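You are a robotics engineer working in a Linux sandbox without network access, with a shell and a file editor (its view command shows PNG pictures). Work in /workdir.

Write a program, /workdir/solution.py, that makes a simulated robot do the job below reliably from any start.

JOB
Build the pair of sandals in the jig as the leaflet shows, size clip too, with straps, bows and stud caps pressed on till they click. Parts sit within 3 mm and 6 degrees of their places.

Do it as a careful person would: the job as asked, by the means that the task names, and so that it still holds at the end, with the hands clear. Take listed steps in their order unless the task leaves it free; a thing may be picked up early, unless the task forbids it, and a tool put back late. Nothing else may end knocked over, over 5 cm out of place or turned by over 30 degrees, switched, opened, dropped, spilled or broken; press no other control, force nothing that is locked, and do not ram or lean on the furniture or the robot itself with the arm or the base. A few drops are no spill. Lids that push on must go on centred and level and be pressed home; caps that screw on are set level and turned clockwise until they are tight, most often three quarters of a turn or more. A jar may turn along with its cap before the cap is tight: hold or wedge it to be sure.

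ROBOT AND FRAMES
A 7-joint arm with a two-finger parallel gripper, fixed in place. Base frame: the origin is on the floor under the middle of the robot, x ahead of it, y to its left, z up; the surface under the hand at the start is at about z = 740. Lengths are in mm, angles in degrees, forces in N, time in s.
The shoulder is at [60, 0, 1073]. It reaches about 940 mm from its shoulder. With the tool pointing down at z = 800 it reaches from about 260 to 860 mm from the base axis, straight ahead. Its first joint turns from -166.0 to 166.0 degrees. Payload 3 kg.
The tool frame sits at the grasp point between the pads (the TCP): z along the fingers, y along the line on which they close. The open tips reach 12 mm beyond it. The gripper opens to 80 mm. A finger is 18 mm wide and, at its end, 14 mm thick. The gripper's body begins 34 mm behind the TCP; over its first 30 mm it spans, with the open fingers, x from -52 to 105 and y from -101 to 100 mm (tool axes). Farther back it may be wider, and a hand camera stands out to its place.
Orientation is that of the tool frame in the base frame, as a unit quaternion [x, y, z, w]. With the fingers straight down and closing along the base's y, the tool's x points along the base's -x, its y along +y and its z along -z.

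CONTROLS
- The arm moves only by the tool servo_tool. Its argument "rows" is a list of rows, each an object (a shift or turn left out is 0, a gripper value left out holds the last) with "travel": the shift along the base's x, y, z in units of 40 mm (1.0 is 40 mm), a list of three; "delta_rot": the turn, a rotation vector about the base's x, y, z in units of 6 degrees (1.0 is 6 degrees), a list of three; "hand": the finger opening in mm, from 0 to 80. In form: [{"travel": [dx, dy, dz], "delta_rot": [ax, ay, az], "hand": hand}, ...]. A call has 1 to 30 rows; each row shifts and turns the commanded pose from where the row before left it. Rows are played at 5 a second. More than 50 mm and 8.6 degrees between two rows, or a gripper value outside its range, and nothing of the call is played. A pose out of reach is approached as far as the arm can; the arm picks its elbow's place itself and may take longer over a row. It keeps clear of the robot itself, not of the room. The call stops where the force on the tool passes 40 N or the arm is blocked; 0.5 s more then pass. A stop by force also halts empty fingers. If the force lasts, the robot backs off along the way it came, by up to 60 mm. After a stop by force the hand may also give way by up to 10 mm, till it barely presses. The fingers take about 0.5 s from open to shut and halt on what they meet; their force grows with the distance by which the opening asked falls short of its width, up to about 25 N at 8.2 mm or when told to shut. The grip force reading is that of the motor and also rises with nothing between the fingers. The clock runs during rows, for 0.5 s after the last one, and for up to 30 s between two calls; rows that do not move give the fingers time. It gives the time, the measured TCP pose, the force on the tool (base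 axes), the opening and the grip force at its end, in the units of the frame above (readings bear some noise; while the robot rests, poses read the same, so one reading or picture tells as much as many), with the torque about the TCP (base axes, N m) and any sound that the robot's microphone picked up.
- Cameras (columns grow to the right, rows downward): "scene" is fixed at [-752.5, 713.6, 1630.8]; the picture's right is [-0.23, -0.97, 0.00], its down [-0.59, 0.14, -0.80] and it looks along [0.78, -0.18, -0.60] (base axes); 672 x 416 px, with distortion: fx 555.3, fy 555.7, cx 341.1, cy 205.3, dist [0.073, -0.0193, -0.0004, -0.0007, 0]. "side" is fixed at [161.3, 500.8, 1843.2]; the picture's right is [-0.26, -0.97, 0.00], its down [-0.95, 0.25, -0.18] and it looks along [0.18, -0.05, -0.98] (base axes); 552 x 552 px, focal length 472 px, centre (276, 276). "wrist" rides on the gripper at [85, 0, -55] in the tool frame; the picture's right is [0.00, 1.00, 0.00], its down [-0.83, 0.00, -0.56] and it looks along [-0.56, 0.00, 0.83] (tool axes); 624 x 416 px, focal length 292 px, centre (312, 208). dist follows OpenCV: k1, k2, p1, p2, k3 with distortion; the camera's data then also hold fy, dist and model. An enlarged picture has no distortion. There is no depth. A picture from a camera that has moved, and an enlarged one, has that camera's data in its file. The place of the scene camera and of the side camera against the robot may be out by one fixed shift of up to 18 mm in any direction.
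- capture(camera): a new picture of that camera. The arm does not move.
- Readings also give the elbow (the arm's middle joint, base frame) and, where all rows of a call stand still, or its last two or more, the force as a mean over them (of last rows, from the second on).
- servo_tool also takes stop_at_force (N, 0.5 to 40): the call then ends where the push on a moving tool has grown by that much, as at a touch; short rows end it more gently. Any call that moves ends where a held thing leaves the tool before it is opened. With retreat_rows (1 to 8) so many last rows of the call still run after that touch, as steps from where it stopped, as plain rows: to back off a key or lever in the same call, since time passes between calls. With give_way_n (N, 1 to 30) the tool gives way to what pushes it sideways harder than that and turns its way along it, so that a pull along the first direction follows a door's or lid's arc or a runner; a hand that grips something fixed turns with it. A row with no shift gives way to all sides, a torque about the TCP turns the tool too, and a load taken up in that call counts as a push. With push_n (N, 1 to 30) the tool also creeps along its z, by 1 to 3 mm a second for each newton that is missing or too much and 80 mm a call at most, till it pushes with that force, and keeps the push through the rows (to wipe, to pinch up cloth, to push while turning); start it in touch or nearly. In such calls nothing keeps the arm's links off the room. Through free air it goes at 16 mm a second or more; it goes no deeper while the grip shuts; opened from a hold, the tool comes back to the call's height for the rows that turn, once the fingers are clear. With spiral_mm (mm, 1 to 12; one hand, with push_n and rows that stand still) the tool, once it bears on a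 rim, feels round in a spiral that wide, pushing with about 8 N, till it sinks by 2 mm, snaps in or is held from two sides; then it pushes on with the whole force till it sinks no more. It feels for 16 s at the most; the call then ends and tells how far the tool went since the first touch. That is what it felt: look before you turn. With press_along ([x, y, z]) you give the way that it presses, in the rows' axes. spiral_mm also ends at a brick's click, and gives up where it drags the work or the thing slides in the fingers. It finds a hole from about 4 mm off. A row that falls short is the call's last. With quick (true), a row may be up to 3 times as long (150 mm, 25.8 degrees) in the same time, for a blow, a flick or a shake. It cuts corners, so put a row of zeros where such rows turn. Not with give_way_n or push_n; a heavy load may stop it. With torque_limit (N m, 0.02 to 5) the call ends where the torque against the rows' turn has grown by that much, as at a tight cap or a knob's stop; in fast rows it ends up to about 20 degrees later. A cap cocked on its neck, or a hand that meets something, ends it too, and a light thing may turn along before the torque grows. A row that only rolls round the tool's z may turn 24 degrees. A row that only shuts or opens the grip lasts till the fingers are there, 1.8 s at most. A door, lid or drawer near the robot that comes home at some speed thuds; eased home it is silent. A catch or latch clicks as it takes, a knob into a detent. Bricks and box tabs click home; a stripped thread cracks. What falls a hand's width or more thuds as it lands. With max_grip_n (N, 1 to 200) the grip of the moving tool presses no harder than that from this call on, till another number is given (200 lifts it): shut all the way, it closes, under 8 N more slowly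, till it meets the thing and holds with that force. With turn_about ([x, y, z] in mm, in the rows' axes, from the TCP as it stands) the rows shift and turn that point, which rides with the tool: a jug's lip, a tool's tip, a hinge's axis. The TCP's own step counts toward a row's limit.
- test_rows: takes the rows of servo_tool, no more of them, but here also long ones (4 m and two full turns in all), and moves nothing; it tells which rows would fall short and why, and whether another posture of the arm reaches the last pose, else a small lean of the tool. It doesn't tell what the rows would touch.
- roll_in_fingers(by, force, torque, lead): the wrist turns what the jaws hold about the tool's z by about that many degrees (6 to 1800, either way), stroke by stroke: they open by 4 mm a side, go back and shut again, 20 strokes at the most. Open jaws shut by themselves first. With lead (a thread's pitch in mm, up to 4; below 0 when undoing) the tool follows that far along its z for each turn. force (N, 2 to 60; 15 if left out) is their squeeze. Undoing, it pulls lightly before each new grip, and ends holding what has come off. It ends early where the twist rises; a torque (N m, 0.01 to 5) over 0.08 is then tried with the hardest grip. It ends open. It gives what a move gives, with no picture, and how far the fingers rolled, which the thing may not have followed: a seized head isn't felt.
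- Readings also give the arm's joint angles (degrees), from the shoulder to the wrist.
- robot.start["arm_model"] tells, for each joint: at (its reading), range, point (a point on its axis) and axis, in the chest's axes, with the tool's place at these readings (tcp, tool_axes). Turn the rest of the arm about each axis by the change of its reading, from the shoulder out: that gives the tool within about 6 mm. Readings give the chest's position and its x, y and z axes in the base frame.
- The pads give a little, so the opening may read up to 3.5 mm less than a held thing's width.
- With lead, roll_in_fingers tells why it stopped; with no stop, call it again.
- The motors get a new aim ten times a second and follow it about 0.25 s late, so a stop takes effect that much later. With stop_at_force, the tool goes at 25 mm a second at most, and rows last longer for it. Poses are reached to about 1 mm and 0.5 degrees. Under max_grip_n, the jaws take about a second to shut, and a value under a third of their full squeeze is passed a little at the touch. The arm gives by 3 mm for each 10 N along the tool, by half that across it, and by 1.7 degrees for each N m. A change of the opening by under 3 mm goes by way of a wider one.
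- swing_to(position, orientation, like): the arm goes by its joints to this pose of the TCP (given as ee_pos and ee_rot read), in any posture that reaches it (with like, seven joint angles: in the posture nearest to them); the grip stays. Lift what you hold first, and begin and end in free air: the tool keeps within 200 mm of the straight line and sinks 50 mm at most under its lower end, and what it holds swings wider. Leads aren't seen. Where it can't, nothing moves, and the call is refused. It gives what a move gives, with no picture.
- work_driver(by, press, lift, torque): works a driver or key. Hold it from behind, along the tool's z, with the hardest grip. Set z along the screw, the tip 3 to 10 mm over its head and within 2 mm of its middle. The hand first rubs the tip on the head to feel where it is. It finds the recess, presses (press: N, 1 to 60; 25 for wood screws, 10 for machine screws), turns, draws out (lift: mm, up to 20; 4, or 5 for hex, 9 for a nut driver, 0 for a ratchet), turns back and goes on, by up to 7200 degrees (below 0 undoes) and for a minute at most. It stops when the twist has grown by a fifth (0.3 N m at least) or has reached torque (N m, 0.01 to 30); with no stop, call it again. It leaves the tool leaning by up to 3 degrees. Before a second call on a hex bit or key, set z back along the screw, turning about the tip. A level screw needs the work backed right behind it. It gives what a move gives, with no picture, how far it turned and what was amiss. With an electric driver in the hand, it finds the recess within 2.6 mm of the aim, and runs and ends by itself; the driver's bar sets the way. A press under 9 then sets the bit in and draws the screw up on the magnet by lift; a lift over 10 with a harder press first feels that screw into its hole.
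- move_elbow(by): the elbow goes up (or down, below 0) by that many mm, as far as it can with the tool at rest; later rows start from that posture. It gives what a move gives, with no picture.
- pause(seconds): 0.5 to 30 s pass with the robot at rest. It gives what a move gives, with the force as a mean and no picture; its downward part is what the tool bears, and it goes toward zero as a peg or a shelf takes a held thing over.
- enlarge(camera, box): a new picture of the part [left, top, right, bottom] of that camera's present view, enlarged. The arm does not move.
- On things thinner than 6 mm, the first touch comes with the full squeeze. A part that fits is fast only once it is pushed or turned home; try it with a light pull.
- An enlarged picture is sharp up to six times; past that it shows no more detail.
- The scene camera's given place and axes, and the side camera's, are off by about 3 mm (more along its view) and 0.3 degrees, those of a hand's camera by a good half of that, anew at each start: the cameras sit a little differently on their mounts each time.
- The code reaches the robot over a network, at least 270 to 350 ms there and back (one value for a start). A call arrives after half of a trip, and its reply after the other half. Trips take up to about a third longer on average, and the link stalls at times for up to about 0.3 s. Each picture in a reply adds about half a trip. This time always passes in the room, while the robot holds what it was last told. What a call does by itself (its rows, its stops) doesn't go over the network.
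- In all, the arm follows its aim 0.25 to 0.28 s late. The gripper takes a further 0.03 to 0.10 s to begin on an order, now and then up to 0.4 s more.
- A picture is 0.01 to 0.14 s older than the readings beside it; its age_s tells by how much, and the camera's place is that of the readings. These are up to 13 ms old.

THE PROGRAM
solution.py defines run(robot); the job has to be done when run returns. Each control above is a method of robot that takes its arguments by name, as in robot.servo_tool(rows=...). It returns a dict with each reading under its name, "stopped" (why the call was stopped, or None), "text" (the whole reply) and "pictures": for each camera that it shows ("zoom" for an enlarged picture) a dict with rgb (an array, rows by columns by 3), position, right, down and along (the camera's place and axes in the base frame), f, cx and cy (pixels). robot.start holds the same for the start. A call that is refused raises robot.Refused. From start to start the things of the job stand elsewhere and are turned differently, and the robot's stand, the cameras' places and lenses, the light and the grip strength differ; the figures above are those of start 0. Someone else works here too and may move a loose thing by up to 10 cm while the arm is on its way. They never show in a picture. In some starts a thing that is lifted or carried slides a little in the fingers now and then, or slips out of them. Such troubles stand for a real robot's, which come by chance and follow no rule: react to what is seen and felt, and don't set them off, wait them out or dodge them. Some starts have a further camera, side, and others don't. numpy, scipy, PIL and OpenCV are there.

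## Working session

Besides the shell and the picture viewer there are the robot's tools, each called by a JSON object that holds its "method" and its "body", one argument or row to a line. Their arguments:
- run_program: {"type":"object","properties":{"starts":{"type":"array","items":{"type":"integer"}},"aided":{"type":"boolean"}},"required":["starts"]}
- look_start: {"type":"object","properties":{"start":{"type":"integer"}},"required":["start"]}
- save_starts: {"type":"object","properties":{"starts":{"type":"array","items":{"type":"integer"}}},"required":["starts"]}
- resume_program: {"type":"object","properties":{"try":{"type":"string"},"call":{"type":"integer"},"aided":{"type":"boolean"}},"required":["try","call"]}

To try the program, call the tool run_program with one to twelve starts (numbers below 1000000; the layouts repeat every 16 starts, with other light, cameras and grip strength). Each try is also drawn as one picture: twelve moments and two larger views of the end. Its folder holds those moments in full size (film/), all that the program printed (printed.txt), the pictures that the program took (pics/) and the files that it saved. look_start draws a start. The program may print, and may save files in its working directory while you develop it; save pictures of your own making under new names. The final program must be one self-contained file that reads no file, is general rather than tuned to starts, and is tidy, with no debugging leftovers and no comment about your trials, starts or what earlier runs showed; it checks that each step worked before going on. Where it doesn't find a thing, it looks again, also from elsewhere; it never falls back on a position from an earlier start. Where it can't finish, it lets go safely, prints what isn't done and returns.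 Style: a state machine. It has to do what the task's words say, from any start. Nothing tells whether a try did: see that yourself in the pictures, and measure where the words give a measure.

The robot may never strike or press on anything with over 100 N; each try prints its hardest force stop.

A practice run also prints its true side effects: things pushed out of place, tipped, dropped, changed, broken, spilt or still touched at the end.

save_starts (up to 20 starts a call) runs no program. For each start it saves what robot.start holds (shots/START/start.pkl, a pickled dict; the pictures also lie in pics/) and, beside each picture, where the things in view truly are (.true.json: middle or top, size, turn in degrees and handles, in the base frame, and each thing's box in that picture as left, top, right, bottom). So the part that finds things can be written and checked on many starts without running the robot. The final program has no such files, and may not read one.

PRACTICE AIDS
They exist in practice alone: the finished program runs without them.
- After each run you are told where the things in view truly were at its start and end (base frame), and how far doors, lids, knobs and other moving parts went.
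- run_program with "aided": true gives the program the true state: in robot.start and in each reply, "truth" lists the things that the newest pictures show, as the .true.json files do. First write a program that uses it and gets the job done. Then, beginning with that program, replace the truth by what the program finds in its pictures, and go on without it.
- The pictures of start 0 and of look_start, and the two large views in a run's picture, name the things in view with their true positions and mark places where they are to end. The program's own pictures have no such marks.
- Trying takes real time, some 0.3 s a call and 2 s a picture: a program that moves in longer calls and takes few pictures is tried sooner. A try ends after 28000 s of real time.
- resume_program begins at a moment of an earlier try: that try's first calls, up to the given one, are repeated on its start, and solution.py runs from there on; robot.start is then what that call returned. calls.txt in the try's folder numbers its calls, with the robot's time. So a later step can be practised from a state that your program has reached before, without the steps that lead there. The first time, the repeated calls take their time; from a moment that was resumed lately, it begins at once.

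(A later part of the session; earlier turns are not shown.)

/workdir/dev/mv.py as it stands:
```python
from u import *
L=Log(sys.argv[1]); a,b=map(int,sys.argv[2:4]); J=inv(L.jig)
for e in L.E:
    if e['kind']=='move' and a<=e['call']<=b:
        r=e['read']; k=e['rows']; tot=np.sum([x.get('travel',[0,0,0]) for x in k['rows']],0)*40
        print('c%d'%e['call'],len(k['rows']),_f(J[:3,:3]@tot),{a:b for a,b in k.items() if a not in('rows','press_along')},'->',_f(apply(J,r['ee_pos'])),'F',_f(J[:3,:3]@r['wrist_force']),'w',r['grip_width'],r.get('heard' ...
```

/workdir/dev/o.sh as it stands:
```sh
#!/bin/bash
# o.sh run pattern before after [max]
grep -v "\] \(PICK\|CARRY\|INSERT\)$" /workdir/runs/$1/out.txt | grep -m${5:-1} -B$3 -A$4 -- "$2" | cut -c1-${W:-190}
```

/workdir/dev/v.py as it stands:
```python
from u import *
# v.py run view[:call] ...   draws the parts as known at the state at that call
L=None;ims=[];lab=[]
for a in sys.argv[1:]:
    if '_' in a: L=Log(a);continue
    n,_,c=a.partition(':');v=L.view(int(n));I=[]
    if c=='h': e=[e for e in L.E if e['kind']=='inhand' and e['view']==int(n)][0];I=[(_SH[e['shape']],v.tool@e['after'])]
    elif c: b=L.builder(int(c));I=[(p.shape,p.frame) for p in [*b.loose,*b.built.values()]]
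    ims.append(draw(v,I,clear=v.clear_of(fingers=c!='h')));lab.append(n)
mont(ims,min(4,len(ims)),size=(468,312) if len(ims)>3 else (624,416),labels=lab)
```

```bash
cd /workdir; W=150 dev/o.sh 017_start23 "clip has moved" 3 12; python3 dev/mv.py 017_start21 171 178;  python3 dev/mv.py 017_start19 208 212; python3 dev/v.py 017_start23 199:720 200:720 201:720 203:h 204:h 205:h 017_start21 178:h 179:h
```

```text
[c673 v182] LOCATE left size clip | size clip try 2 875s
  -> size 367.6,-204,-1.3/32.8,0,-0.1  stud:0.39 size:0.53 TRUTH d=0,0.1,-0.3 yaw 169.0 tilt 90
  grip cost 5 spin 0 pad 0,7 lean 5 strain 0  1s
!! The size clip has moved.
[c685 v186] LOCATE left size clip | size clip try 3 885s
!! The size clip is not where it was seen.
  -> size 367.6,-204,-1.3/32.8,0,-0.1  stud:0.00 size:0.00 TRUTH d=-63,57.1,-0.2 yaw 4.0 tilt 90
[c692 v189] SURVEY
  stud(283,-206,8)t90 
[c712 v199] LOCATE left size clip | stud cap try 5 911s
  -> size 282.9,-207.3,-1.7/32.8,0.1,0  stud:0.37 size:0.49 TRUTH d=-0.1,0.2,0.1 yaw 4.0 tilt 90
  grip cost 6 spin 0 pad -1,8 lean 10 strain 0  1s
  v203 in hand 0.67/0.79 moved 0.6,0.5,1/-0.3,0,-0.1 w 10.5 TRUTH d=-0.5,0.1,0.6 yaw -99.0 tilt 90
  v204 in hand 0.65/0.80 moved 0,-0.1,0.1/0.1,0,0.2 w 10.5 TRUTH d=1,-0.5,1 yaw -28.0 tilt 90
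    c736 spiral [-1.4, 3.5, 0.1] F -1.2,0.3,1.5 w 10.5
  press False  aim 0.7,-0.2,14.6/0.2,0.2,-0.2 end 4.3,-2.3,8.8/-0.1,0,-0.1
c171 2 0,0,0 {} -> 394.9,20,163 F 0.6,-0.7,-0.8 w 60.3   M -0.01,0.06,0.03 t 299.8
c172 19 -29.4,-123.3,-116.8 {} -> 364.3,-105.7,45.2 F -0.4,0.3,0.2 w 60.3   M 0.02,0.01,-0.01 t 304.4
c173 2 1.4,2.8,1 {} -> 365.5,-102.1,46.6 F 0.2,0.2,-0.1 w 60.3   M -0.01,-0.03,-0.05 t 305.6
c174 2 -0.7,-0.7,0 {} -> 364.7,-102.3,46.7 F -0.1,0.3,0.5 w 60.3   M 0,-0.03,0.03 t 306.9
c175 2 0.7,-0.7,-1 {} -> 365.9,-103.4,45.5 F 1.1,0.8,-0.1 w 60.3   M 0.03,0.01,0.03 t 308.1
c177 4 0,0,-9 {'stop_at_force': 6} -> 364.9,-102.5,36.8 F -0.8,0.1,-0.7 w 60.3   M 0.01,-0.02,0 t 310.2
c178 5 0.7,-0.7,-4 {'stop_at_force': 5} -> 367,-104.1,33.1 F 0.5,-0.5,-0.3 w 60.3   M -0.02,0.01,-0.01 t 312.1
c208 8 95,-63.4,-115.9 {} -> -361.6,-162.9,45 F 0.4,0.5,-0.3 w 59.8   M 0.01,0.02,-0.02 t 366.2
c209 2 0.7,0.7,0 {} -> -361.1,-162,44.9 F 0.1,1,0.3 w 59.8   M 0.04,0.01,0.01 t 367.4
c211 4 -0.7,-0.7,-9 {'stop_at_force': 6} -> -362.2,-163.8,36.6 F -0.1,0.5,-0.4 w 59.8   M 0,0.03,-0.03 t 369.5
c212 5 0.7,2.1,-3 {'stop_at_force': 5} -> -360.3,-160,33.9 F -0.4,0.1,0.1 w 59.8   M 0.01,0.02,-0.01 t 371.3
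```

View /workdir/pics/a.png

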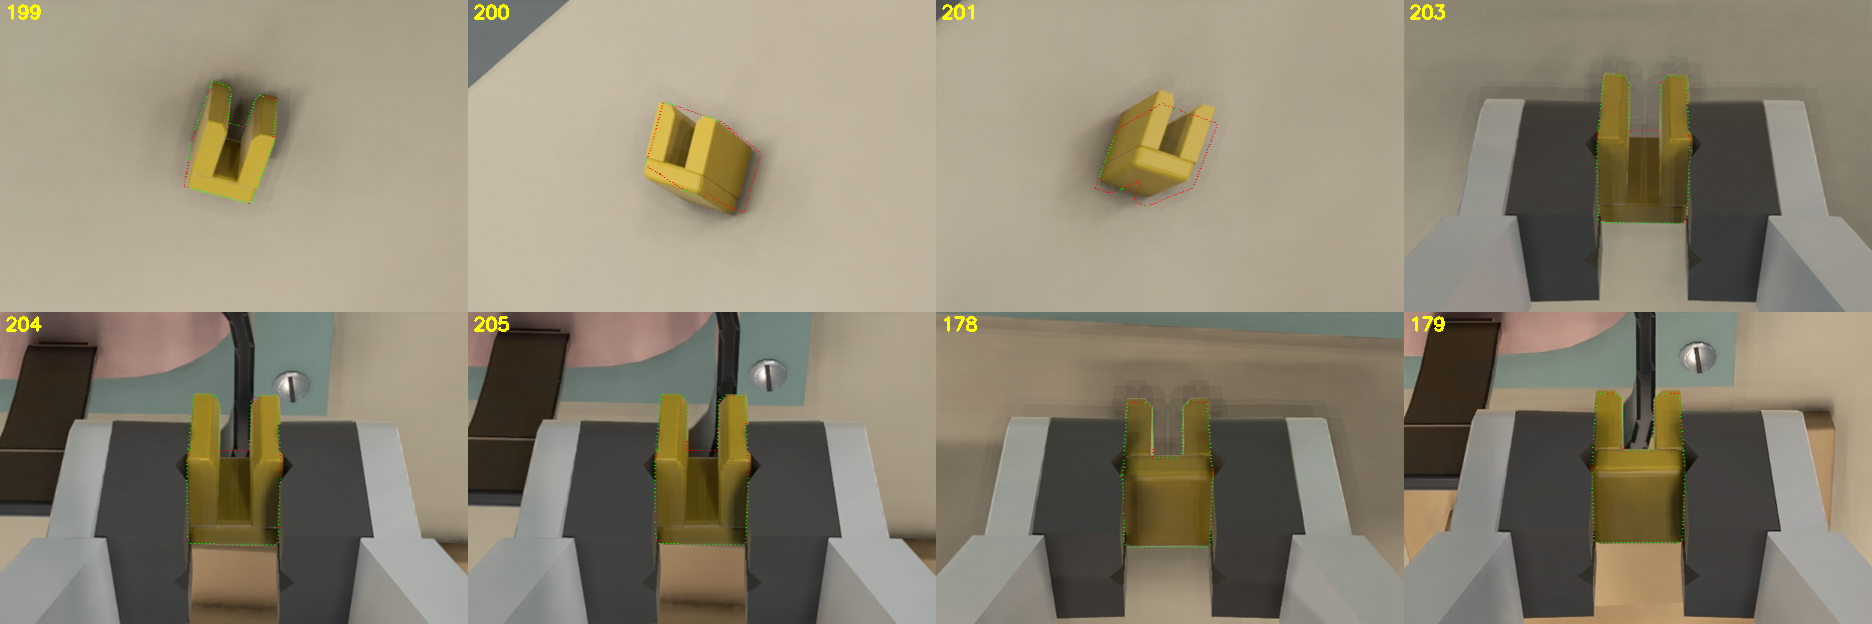

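```bash
cd /workdir && ls && wc -l src/*.py && cat src/a_shapes.py
```

```text
build.py
dev
pics
runs
shots
solution.py
src
src_015
start0
t0.py
t1.py
t2.py
   375 src/a_shapes.py
   426 src/b_vision.py
   429 src/c_plan.py
   178 src/d_hand.py
   425 src/e_machine.py
   131 src/z_debug.py
  1964 total
"""Builds the pair of sandals in the jig, in the leaflet's order.

The hand camera finds the jig, is calibrated on it and then finds the parts by
fitting their outlines. Each part is gripped in a way that suits both where it
lies and where it goes (or is laid down and gripped anew), measured in the
fingers, pressed home under a force guard and checked by ear and by eye.

Lengths are in mm, angles in degrees, forces in N. Poses are 4 x 4 matrices.
"""
import re
from collections import namedtuple
from dataclasses import dataclass
from enum import Enum, auto
from functools import cached_property
from typing import NamedTuple

import cv2
import numpy as np
from numpy.linalg import inv, norm
from scipy import ndimage
from scipy.spatial import ConvexHull
from scipy.spatial.transform import Rotation

# ---------------------------------------------------------------- poses

UP = np.array([0., 0., 1.])
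LEFT, RIGHT = -1, 1


def pose(position=(0, 0, 0), rotation=np.eye(3)):
    position, rotation = np.asarray(position, float), np.asarray(rotation, float)
    out = np.zeros(np.broadcast_shapes(position.shape[:-1], rotation.shape[:-2]) + (4, 4))
    out[..., :3, :3], out[..., :3, 3], out[..., 3, 3] = rotation, position, 1
    return out


def shift(x=0., y=0., z=0.):
    return pose(np.stack(np.broadcast_arrays(x, y, z), -1))


def turn(x=0., y=0., z=0.):
    """The pose, or poses, of a rotation vector."""
    vector = np.stack(np.broadcast_arrays(x, y, z), -1).astype(float)
    matrix = Rotation.from_rotvec(vector.reshape(-1, 3), degrees=True).as_matrix()
    return pose(rotation=matrix.reshape(vector.shape + (3,)))


def turn_between(start, end):
    """The rotation vector, in base axes, that takes one pose to the other."""
    return Rotation.from_matrix(end[..., :3, :3] @ np.swapaxes(start[..., :3, :3], -1, -2)).as_rotvec(degrees=True)


def tipping(start, end):
    """The shortest rotation vector that takes one direction to the other."""
    axis = np.cross(start, end)
    return axis / max(norm(axis), 1e-9) * np.degrees(np.arctan2(norm(axis), start @ end))


def about(point, rotation):
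    return pose(point) @ rotation @ pose(-np.asarray(point))


def apply(frame, points):
    """One point or a list of points, under one pose or many."""
    points = np.asarray(points, float)
    if points.ndim == 1:
        return frame[..., :3, :3] @ points + frame[..., :3, 3]
    return points @ np.swapaxes(frame[..., :3, :3], -1, -2) + frame[..., None, :3, 3]


def unit(vectors):
    return vectors / np.maximum(norm(vectors, axis=-1, keepdims=True), 1e-9)


def dot(a, b):
    return (a * b).sum(-1)


def wrap(angle, low=-180.):
    return (angle - low) % 360 + low


def grid(*axes):
    """All combinations of the given values, one flat array for each axis."""
    return [g.ravel() for g in np.meshgrid(*axes, indexing='ij')]


def spread_out(points, count):
    """So many of the points, as far from each other as can be."""
    gap = norm(points - points.mean(0), axis=1)
    chosen = []
    for _ in range(min(count, len(points))):
        chosen.append(points[gap.argmax()])
        gap = np.minimum(gap if len(chosen) > 1 else np.inf, norm(points - chosen[-1], axis=1))
    return np.array(chosen)


DOWN = turn(y=180)

# ---------------------------------------------------------------- shapes
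# A shape is a union of convex solids, each given by its corners. Its origin is at
# its foot as built in, with x across the sandal and y toward the toe.

SOLE_ROWS = np.array([  # y, least x, greatest x of the left sole
    (-79.9, -2.8, 2.8), (-79.2, -5.8, 5.8), (-77.8, -9.5, 9.5), (-75.7, -13.3, 13.3), (-73, -16.5, 16.5),
    (-70, -19, 19), (-66, -21.4, 21.4), (-61, -23.3, 23.3), (-56, -24.4, 24.4), (-45, -25.1, 25.1),
    (-32, -25.3, 25), (-21, -25.2, 24.7), (-12, -25.6, 24.7), (-5, -26.8, 25), (4, -28.2, 26.2),
    (14, -29.1, 28), (23, -29.4, 29.6), (30, -29.1, 29.8), (37, -27.9, 29.8), (44, -26, 29.6),
    (51, -22.7, 28.8), (57, -18.8, 27.6), (62, -14.5, 25.8), (66, -10.4, 23.5), (69.5, -6.1, 20.6),
    (72, -2.1, 17.6), (73.7, 1.9, 14.3), (74.5, 4.8, 11.5)])
SLOTS = {'toe': (22.8, 32.5), 'instep': (18.5, -4.5), 'heel': (18., -42.5)}
PIN_Y = 57.5
JIG_HALF, JIG_TOP = 98.05, 15.
POCKET = {side: shift(48 * side, 2.5, 12) for side in (LEFT, RIGHT)}
BAND = 3.


def box(x0, x1, y0, y1, z0, z1):
    return np.column_stack(grid((x0, x1), (y0, y1), (z0, z1))).astype(float)


def circle(radius, x=0., y=0., corners=20):
    angle = np.arange(corners) * 2 * np.pi / corners
    return np.c_[x + radius * np.cos(angle), y + radius * np.sin(angle)]


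def oblong(half_x, half_y, x=0., y=0.):
    return np.array([(-1, -1), (1, -1), (1, 1), (-1, 1)]) * (half_x, half_y) + (x, y)


def prism(polygon, *levels, axis=2):
    return np.vstack([np.insert(np.asarray(polygon, float), axis, level, axis=1) for level in levels])


def lathe(profile, y=0.):
    return np.vstack([prism(circle(radius, 0, y), z) for radius, z in profile])


def mirrored(solids, by=(-1, 1, 1)):
    return solids + [solid * by for solid in solids]


def ribbon(path, low, high, axis):
    """A band along a flat path, one solid for each stretch."""
    path = np.array(path, float)
    side = unit(np.diff(path, axis=0))[:, ::-1] * (1, -1) * BAND / 2
    following = np.r_[side[1:], side[-1:]]
    return [prism([a - n, a + n, b - n, b + n, b - m, b + m], low, high, axis=axis)
            for a, b, n, m in zip(path, path[1:], side, following)]


def tab(x):
    return np.r_[prism(oblong(1.5, 5, x), 1.8, 14), prism(oblong(.63, 3.8, x), 0)]


def skin(solids, spacing):
    """Points all over the surface of the solids, their corners among them."""
    points = [np.vstack(solids)]
    for solid in solids:
        for a, b, c in solid[ConvexHull(solid).simplices]:
            s, t = grid(*(np.linspace(0, 1, int(2 * norm(end - a) / spacing) + 2) for end in (b, c)))
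            points.append((a + np.outer(s, b - a) + np.outer(t, c - a))[s + t <= 1])
    points = np.vstack(points)
    return points[np.unique(np.round(points / spacing), axis=0, return_index=True)[1]]


def sole_outline(side, rows=SOLE_ROWS):
    """Counter-clockwise outline of a sole, or of a stretch of it."""
    outline = np.r_[rows[:, [2, 0]], rows[::-1, [1, 0]]]
    return outline if side == LEFT else outline[::-1] * (-1, 1)


class Hold(NamedTuple):
    """Where the pads may pinch a shape."""
    spin: float  # 90 to close along the shape's x, 0 along its y
    point: tuple
    width: float
    cost: float = 0.
    seats: bool = True  # whether it is firm enough to press the part home
    skew: float = 0.  # how far askew they may come onto a thin wall, which then swings round between them

    @property
    def opening(self):
        return self.width + 10 + self.skew / 2


class Shape:
    """The model of one kind of thing: its look, its ways to rest and its places to be held."""

    def __init__(self, name, colour, solids, pits=(), rims=(), brinks=(), socket=False, holds=(), rests=(), spins=(0,),
                 side=None):
        self.name, self.colour, self.solids, self.holds, self.side = name, colour, solids, holds, side
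        self.rests = np.array([np.eye(4), *rests])
        self.twins = turn(z=np.array(spins))
        self.corners = np.vstack(solids)
        self.centre = (self.corners.min(0) + self.corners.max(0)) / 2
        self.radius = norm(self.corners - self.centre, axis=1).max()
        self.small = self.radius < 25
        inner = np.vstack([s + np.clip(.6 * (s.mean(0) - s), -1.5, 1.5) for s in solids])
        self.probes = [(colour, spread_out(inner, 36))]
        if pits:
            self.probes.append(('pit', np.repeat([pit.mean(0) for pit in pits], 4, axis=0)))
        self.creases = self.creases_of([] if rims else solids)
        self.rims = self.rims_of([prism(circle(2.8)[::-1], 0)] if socket else pits or rims)
        self.rim_colour, self.rim_face = colour if rims else 'pit', -UP if socket else UP
        self.brinks = self.rims_of(brinks)
        self.skin = skin(solids, max(3., self.radius / 12))

    @staticmethod
    def creases_of(solids):
        """Both ends and both face normals of each edge."""
        creases = [np.zeros((0, 4, 3))]
        for solid in solids:
            hull = ConvexHull(solid)
            normal = hull.equations[:, :3]
            for k in range(3):
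                other = hull.neighbors[:, k]
                real = (other > np.arange(len(other))) & (dot(normal, normal[other]) < .99999)
                ends = solid[np.delete(hull.simplices, k, axis=1)]
                creases.append(np.concatenate([ends, normal[:, None], normal[other, None]], 1)[real])
        return np.concatenate(creases)

    @staticmethod
    def rims_of(loops):
        """Both ends and the outward direction of each edge of flat loops that have the face on their left."""
        rims = [np.zeros((0, 3, 3))]
        for loop in loops:
            end = np.roll(loop, -1, axis=0)
            rims.append(np.stack([loop, end, np.cross(unit(end - loop), UP)], 1))
        return np.concatenate(rims)

    def middle(self, frame):
        return apply(frame, self.centre)

    def bottom(self, frame):
        return apply(frame, self.corners)[..., 2].min(-1)

    def placed(self, frame):
        return [apply(frame, solid) for solid in self.solids]

    def twin_nearest(self, frame, other):
        """Of the poses that look like this one, the one that is turned most like the other."""
        twins = frame @ self.twins
        return twins[norm(turn_between(twins, other), axis=1).argmin()]

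    def apart(self, frame, other):
        """Distance and angle between two poses of the shape."""
        if len(self.twins) > 2:
            angle = norm(tipping(frame[:3, 2], other[:3, 2]))
        else:
            angle = norm(turn_between(self.twin_nearest(frame, other), other))
        return norm(self.middle(frame) - self.middle(other)), angle


def make_sole(name, colour, thickness, side):
    cuts = [0, 10, 11, 12, 13, 14, 15, 16, len(SOLE_ROWS) - 1]
    solids = [prism(sole_outline(side, SOLE_ROWS[a:b + 1]), 0, thickness) for a, b in zip(cuts, cuts[1:])]
    pits = []
    if name == 'outsole':
        solids += [lathe([(2.5, thickness), (2.5, 22.7), (1.7, 23.5)], y) for y in (-PIN_Y, PIN_Y)]
    else:
        pits = [oblong(2, 5.5, sign * x, y) for x, y in SLOTS.values() for sign in (-1, 1)]
        pits += [circle(2.9, 0, y, 12) for y in (-PIN_Y, PIN_Y)]
    hold = Hold(90, (.3 * side, -20, min(np.ceil(thickness) - 1.5, 8)), 50)
    return Shape(name, colour, solids, [prism(pit[::-1], thickness) for pit in pits],
                 brinks=[prism(sole_outline(side), thickness)], holds=[hold], side=side)


def make_arch(name, path, width, boss, stud_top, waist):
    top = path[-1][1]
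    solids = mirrored([tab(path[0][0])] + ribbon(path, -width / 2, width / 2, axis=1))
    solids.append(lathe([(boss, top), (boss, stud_top - 4.1)]))
    solids.append(lathe([(2.5, stud_top - 4.1), (2.5, stud_top - .8), (1.7, stud_top)]))
    across = 2 * max(x for x, _ in path) + BAND
    holds = [Hold(90, (0, 0, waist), across), Hold(0, (0, 0, top), width, 1)]
    holds += [Hold(0, (sign * path[-4][0], 0, path[-4][1]), width, 6) for sign in (-1, 1)]
    return Shape(name, 'black', solids, holds=holds, rests=[turn(x=88)], spins=(0, 180))


def make_heel_strap():
    leg = ribbon([(18, 14), (18, 16.9), (21, 24.9), (22.5, 33), (22.5, 39)], -7, 7, axis=1)
    band = ribbon([(22.5, 7), (22.5, -23.4), (21.1, -28.8), (16.5, -33.8), (10.7, -36), (0, -36)], 39, 50.8, axis=2)
    holds = [Hold(90, (0, -1, 43), 48), Hold(90, (0, -14, 45), 48, 3)]
    holds += [Hold(90, (x, -1, 43), BAND, 8, False, 30) for x in (-22.5, 22.5)]
    shape = Shape('heel strap', 'black', mirrored([tab(18)] + leg + band), holds=holds)
    shape.rests = np.array([turn(x=49.06), turn(x=180), turn(x=-90), turn(y=90), turn(y=-90)])
    return shape


def make_bow():
    outer = np.array([(4, 3.7), (14.2, 7.5), (15.3, 7.05), (15.8, 6)])
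    inner = np.array([(4, 2.9), (14.2, 6.7), (15, 6)])
    wing = np.vstack(mirrored([prism(outer, 1.1, 7.9), prism(inner, .3, 8.7)], (1, -1, 1)))
    knot = lathe([(5.84, 0), (5.84, 9.34), (5.42, 10.32), (4.44, 10.74)])
    holds = [Hold(90, (0, 0, 5.5), 31.6), Hold(0, (0, 0, 5.5), 11.7, 4)]
    holds += [Hold(spin, (0, 0, 5.5), width, 8, False) for spin, width in ((65, 33.7), (115, 33.7), (45, 31.6), (135, 31.6))]
    return Shape('bow', 'magenta', mirrored([wing]) + [knot], socket=True, holds=holds,
                 rests=[turn(x=90), turn(x=180)], spins=(0, 180))


def make_cap():
    dome = lathe([(7, 0), (7, 8.2), (6, 9.25), (4.5, 10.4), (2.3, 11.3)])
    return Shape('stud cap', 'gold', [dome], socket=True, holds=[Hold(90, (0, 0, 5.5), 14)],
                 rests=[turn(x=90), turn(x=180)], spins=range(0, 360, 20))


def make_clip():
    leg = np.r_[box(-6, 6, 2.08, 5.5, 1.2, 10.4), box(-6, 6, 2.88, 5.5, 0, 0)]
    back = np.r_[box(-6, 6, -5.5, 5.5, 10.4, 13.4), box(-5.3, 5.3, -4.8, 4.8, 14.1, 14.1)]
    holds = [Hold(0, (0, 0, 8), 11), Hold(90, (0, 0, 8), 12, 2)]
    holds += [Hold(spin, (0, 0, 8), 16, 8, False) for spin in (47, 133)]
    return Shape('size clip', 'gold', mirrored([leg], (1, -1, 1)) + [back], holds=holds,
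                 rests=[turn(x=90), turn(y=90), turn(x=180)], spins=(0, 180))


def make_jig():
    rims = [prism(oblong(JIG_HALF, JIG_HALF), JIG_TOP)]
    for side, pocket in POCKET.items():
        outline = sole_outline(side)
        outward = unit(np.roll(outline, -1, 0) - np.roll(outline, 1, 0))[:, ::-1] * (1, -1)
        rims.append(prism((outline + .8 * outward + pocket[:2, 3])[::-1], JIG_TOP))
    return Shape('jig', 'teal', [prism(oblong(JIG_HALF, JIG_HALF), 0, JIG_TOP)], rims=rims)


JIG = make_jig()
OUTSOLE, MIDSOLE, FOOTBED = ({side: make_sole(*kind, side) for side in (LEFT, RIGHT)}
                             for kind in (('outsole', 'white', 6.4), ('midsole', 'cork', 12), ('footbed', 'rose', 5)))
TOE_STRAP = make_arch('toe strap', [(22.8, 14), (22.8, 17.9), (25.28, 22.3), (25.1, 26.4), (23, 30.2), (19.1, 33.4),
                                    (13.7, 35.85), (7.14, 37.4), (0, 37.9)], 16, 7, 44.3, 24)
INSTEP_STRAP = make_arch('instep strap', [(18.5, 14), (18.5, 17.8), (21.15, 25.1), (21.1, 31.1), (20.25, 35.6),
                                          (18, 40.5), (15.35, 43.6), (11.66, 46.65), (5.95, 49.1), (0, 49.8)],
                         14, 6, 56.2, 28)
HEEL_STRAP, BOW, CAP, CLIP = make_heel_strap(), make_bow(), make_cap(), make_clip()

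Step = namedtuple('Step', 'shape side host seat depth clicks')
Step.__doc__ = 'A part, the part that takes it, its seat in that part and how deep it goes in.'


def leaflet_steps():
    def pair(make):
        return [make(side) for side in (LEFT, RIGHT)]

    def strap(shape, slot):
        return pair(lambda s: Step(shape, s, FOOTBED[s], shift(0, SLOTS[slot][1], -9), 14, True))

    return (pair(lambda s: Step(OUTSOLE[s], s, JIG, POCKET[s], 3, False))
            + pair(lambda s: Step(MIDSOLE[s], s, OUTSOLE[s], shift(z=7), 16.5, False))
            + pair(lambda s: Step(FOOTBED[s], s, MIDSOLE[s], shift(z=12), 4.5, False))
            + strap(TOE_STRAP, 'toe') + strap(INSTEP_STRAP, 'instep') + strap(HEEL_STRAP, 'heel')
            + pair(lambda s: Step(BOW, s, TOE_STRAP, shift(z=40.2), 4.2, True))
            + pair(lambda s: Step(CAP, s, INSTEP_STRAP, shift(z=52.2), 4.2, True))
            + [Step(CLIP, LEFT, HEEL_STRAP, shift(0, -36, 40.4), 10.4, False)])


STEPS = leaflet_steps()
FAMILIES = [list(OUTSOLE.values()), list(MIDSOLE.values()), list(FOOTBED.values()),
            [TOE_STRAP, INSTEP_STRAP, HEEL_STRAP], [BOW], [CAP, CLIP]]


def family_of(shape):
    """The shapes that this one may be mistaken for."""
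    return next(family for family in FAMILIES if shape in family)


def finger_solids(opening):
    """Both fingers in the tool frame."""
    pad = np.r_[box(-9, 9, 0, 14.5, -6, 10), box(-8, 8, 0, 13, 12.3, 12.3)]
    shank = np.r_[box(-9.5, 9.5, 6, 16, -6, -6), box(-11, 11, 4, 27, -36, -36)]
    return mirrored([pad + (0, opening / 2, 0), shank + (0, opening / 2, 0)], (1, -1, 1))


HAND_SOLIDS = [np.r_[box(-20, 20, -101, 101, -34, -34), box(-32, 32, -103, 103, -95, -95)],
               box(-52, -31, -25, 25, -100, -46), box(70, 105, -16, 16, -78, -42), box(25, 90, -14, 14, -100, -70),
               box(-45, 45, -103, 103, -150, -95), box(-55, 55, -55, 55, -265, -150)]
```

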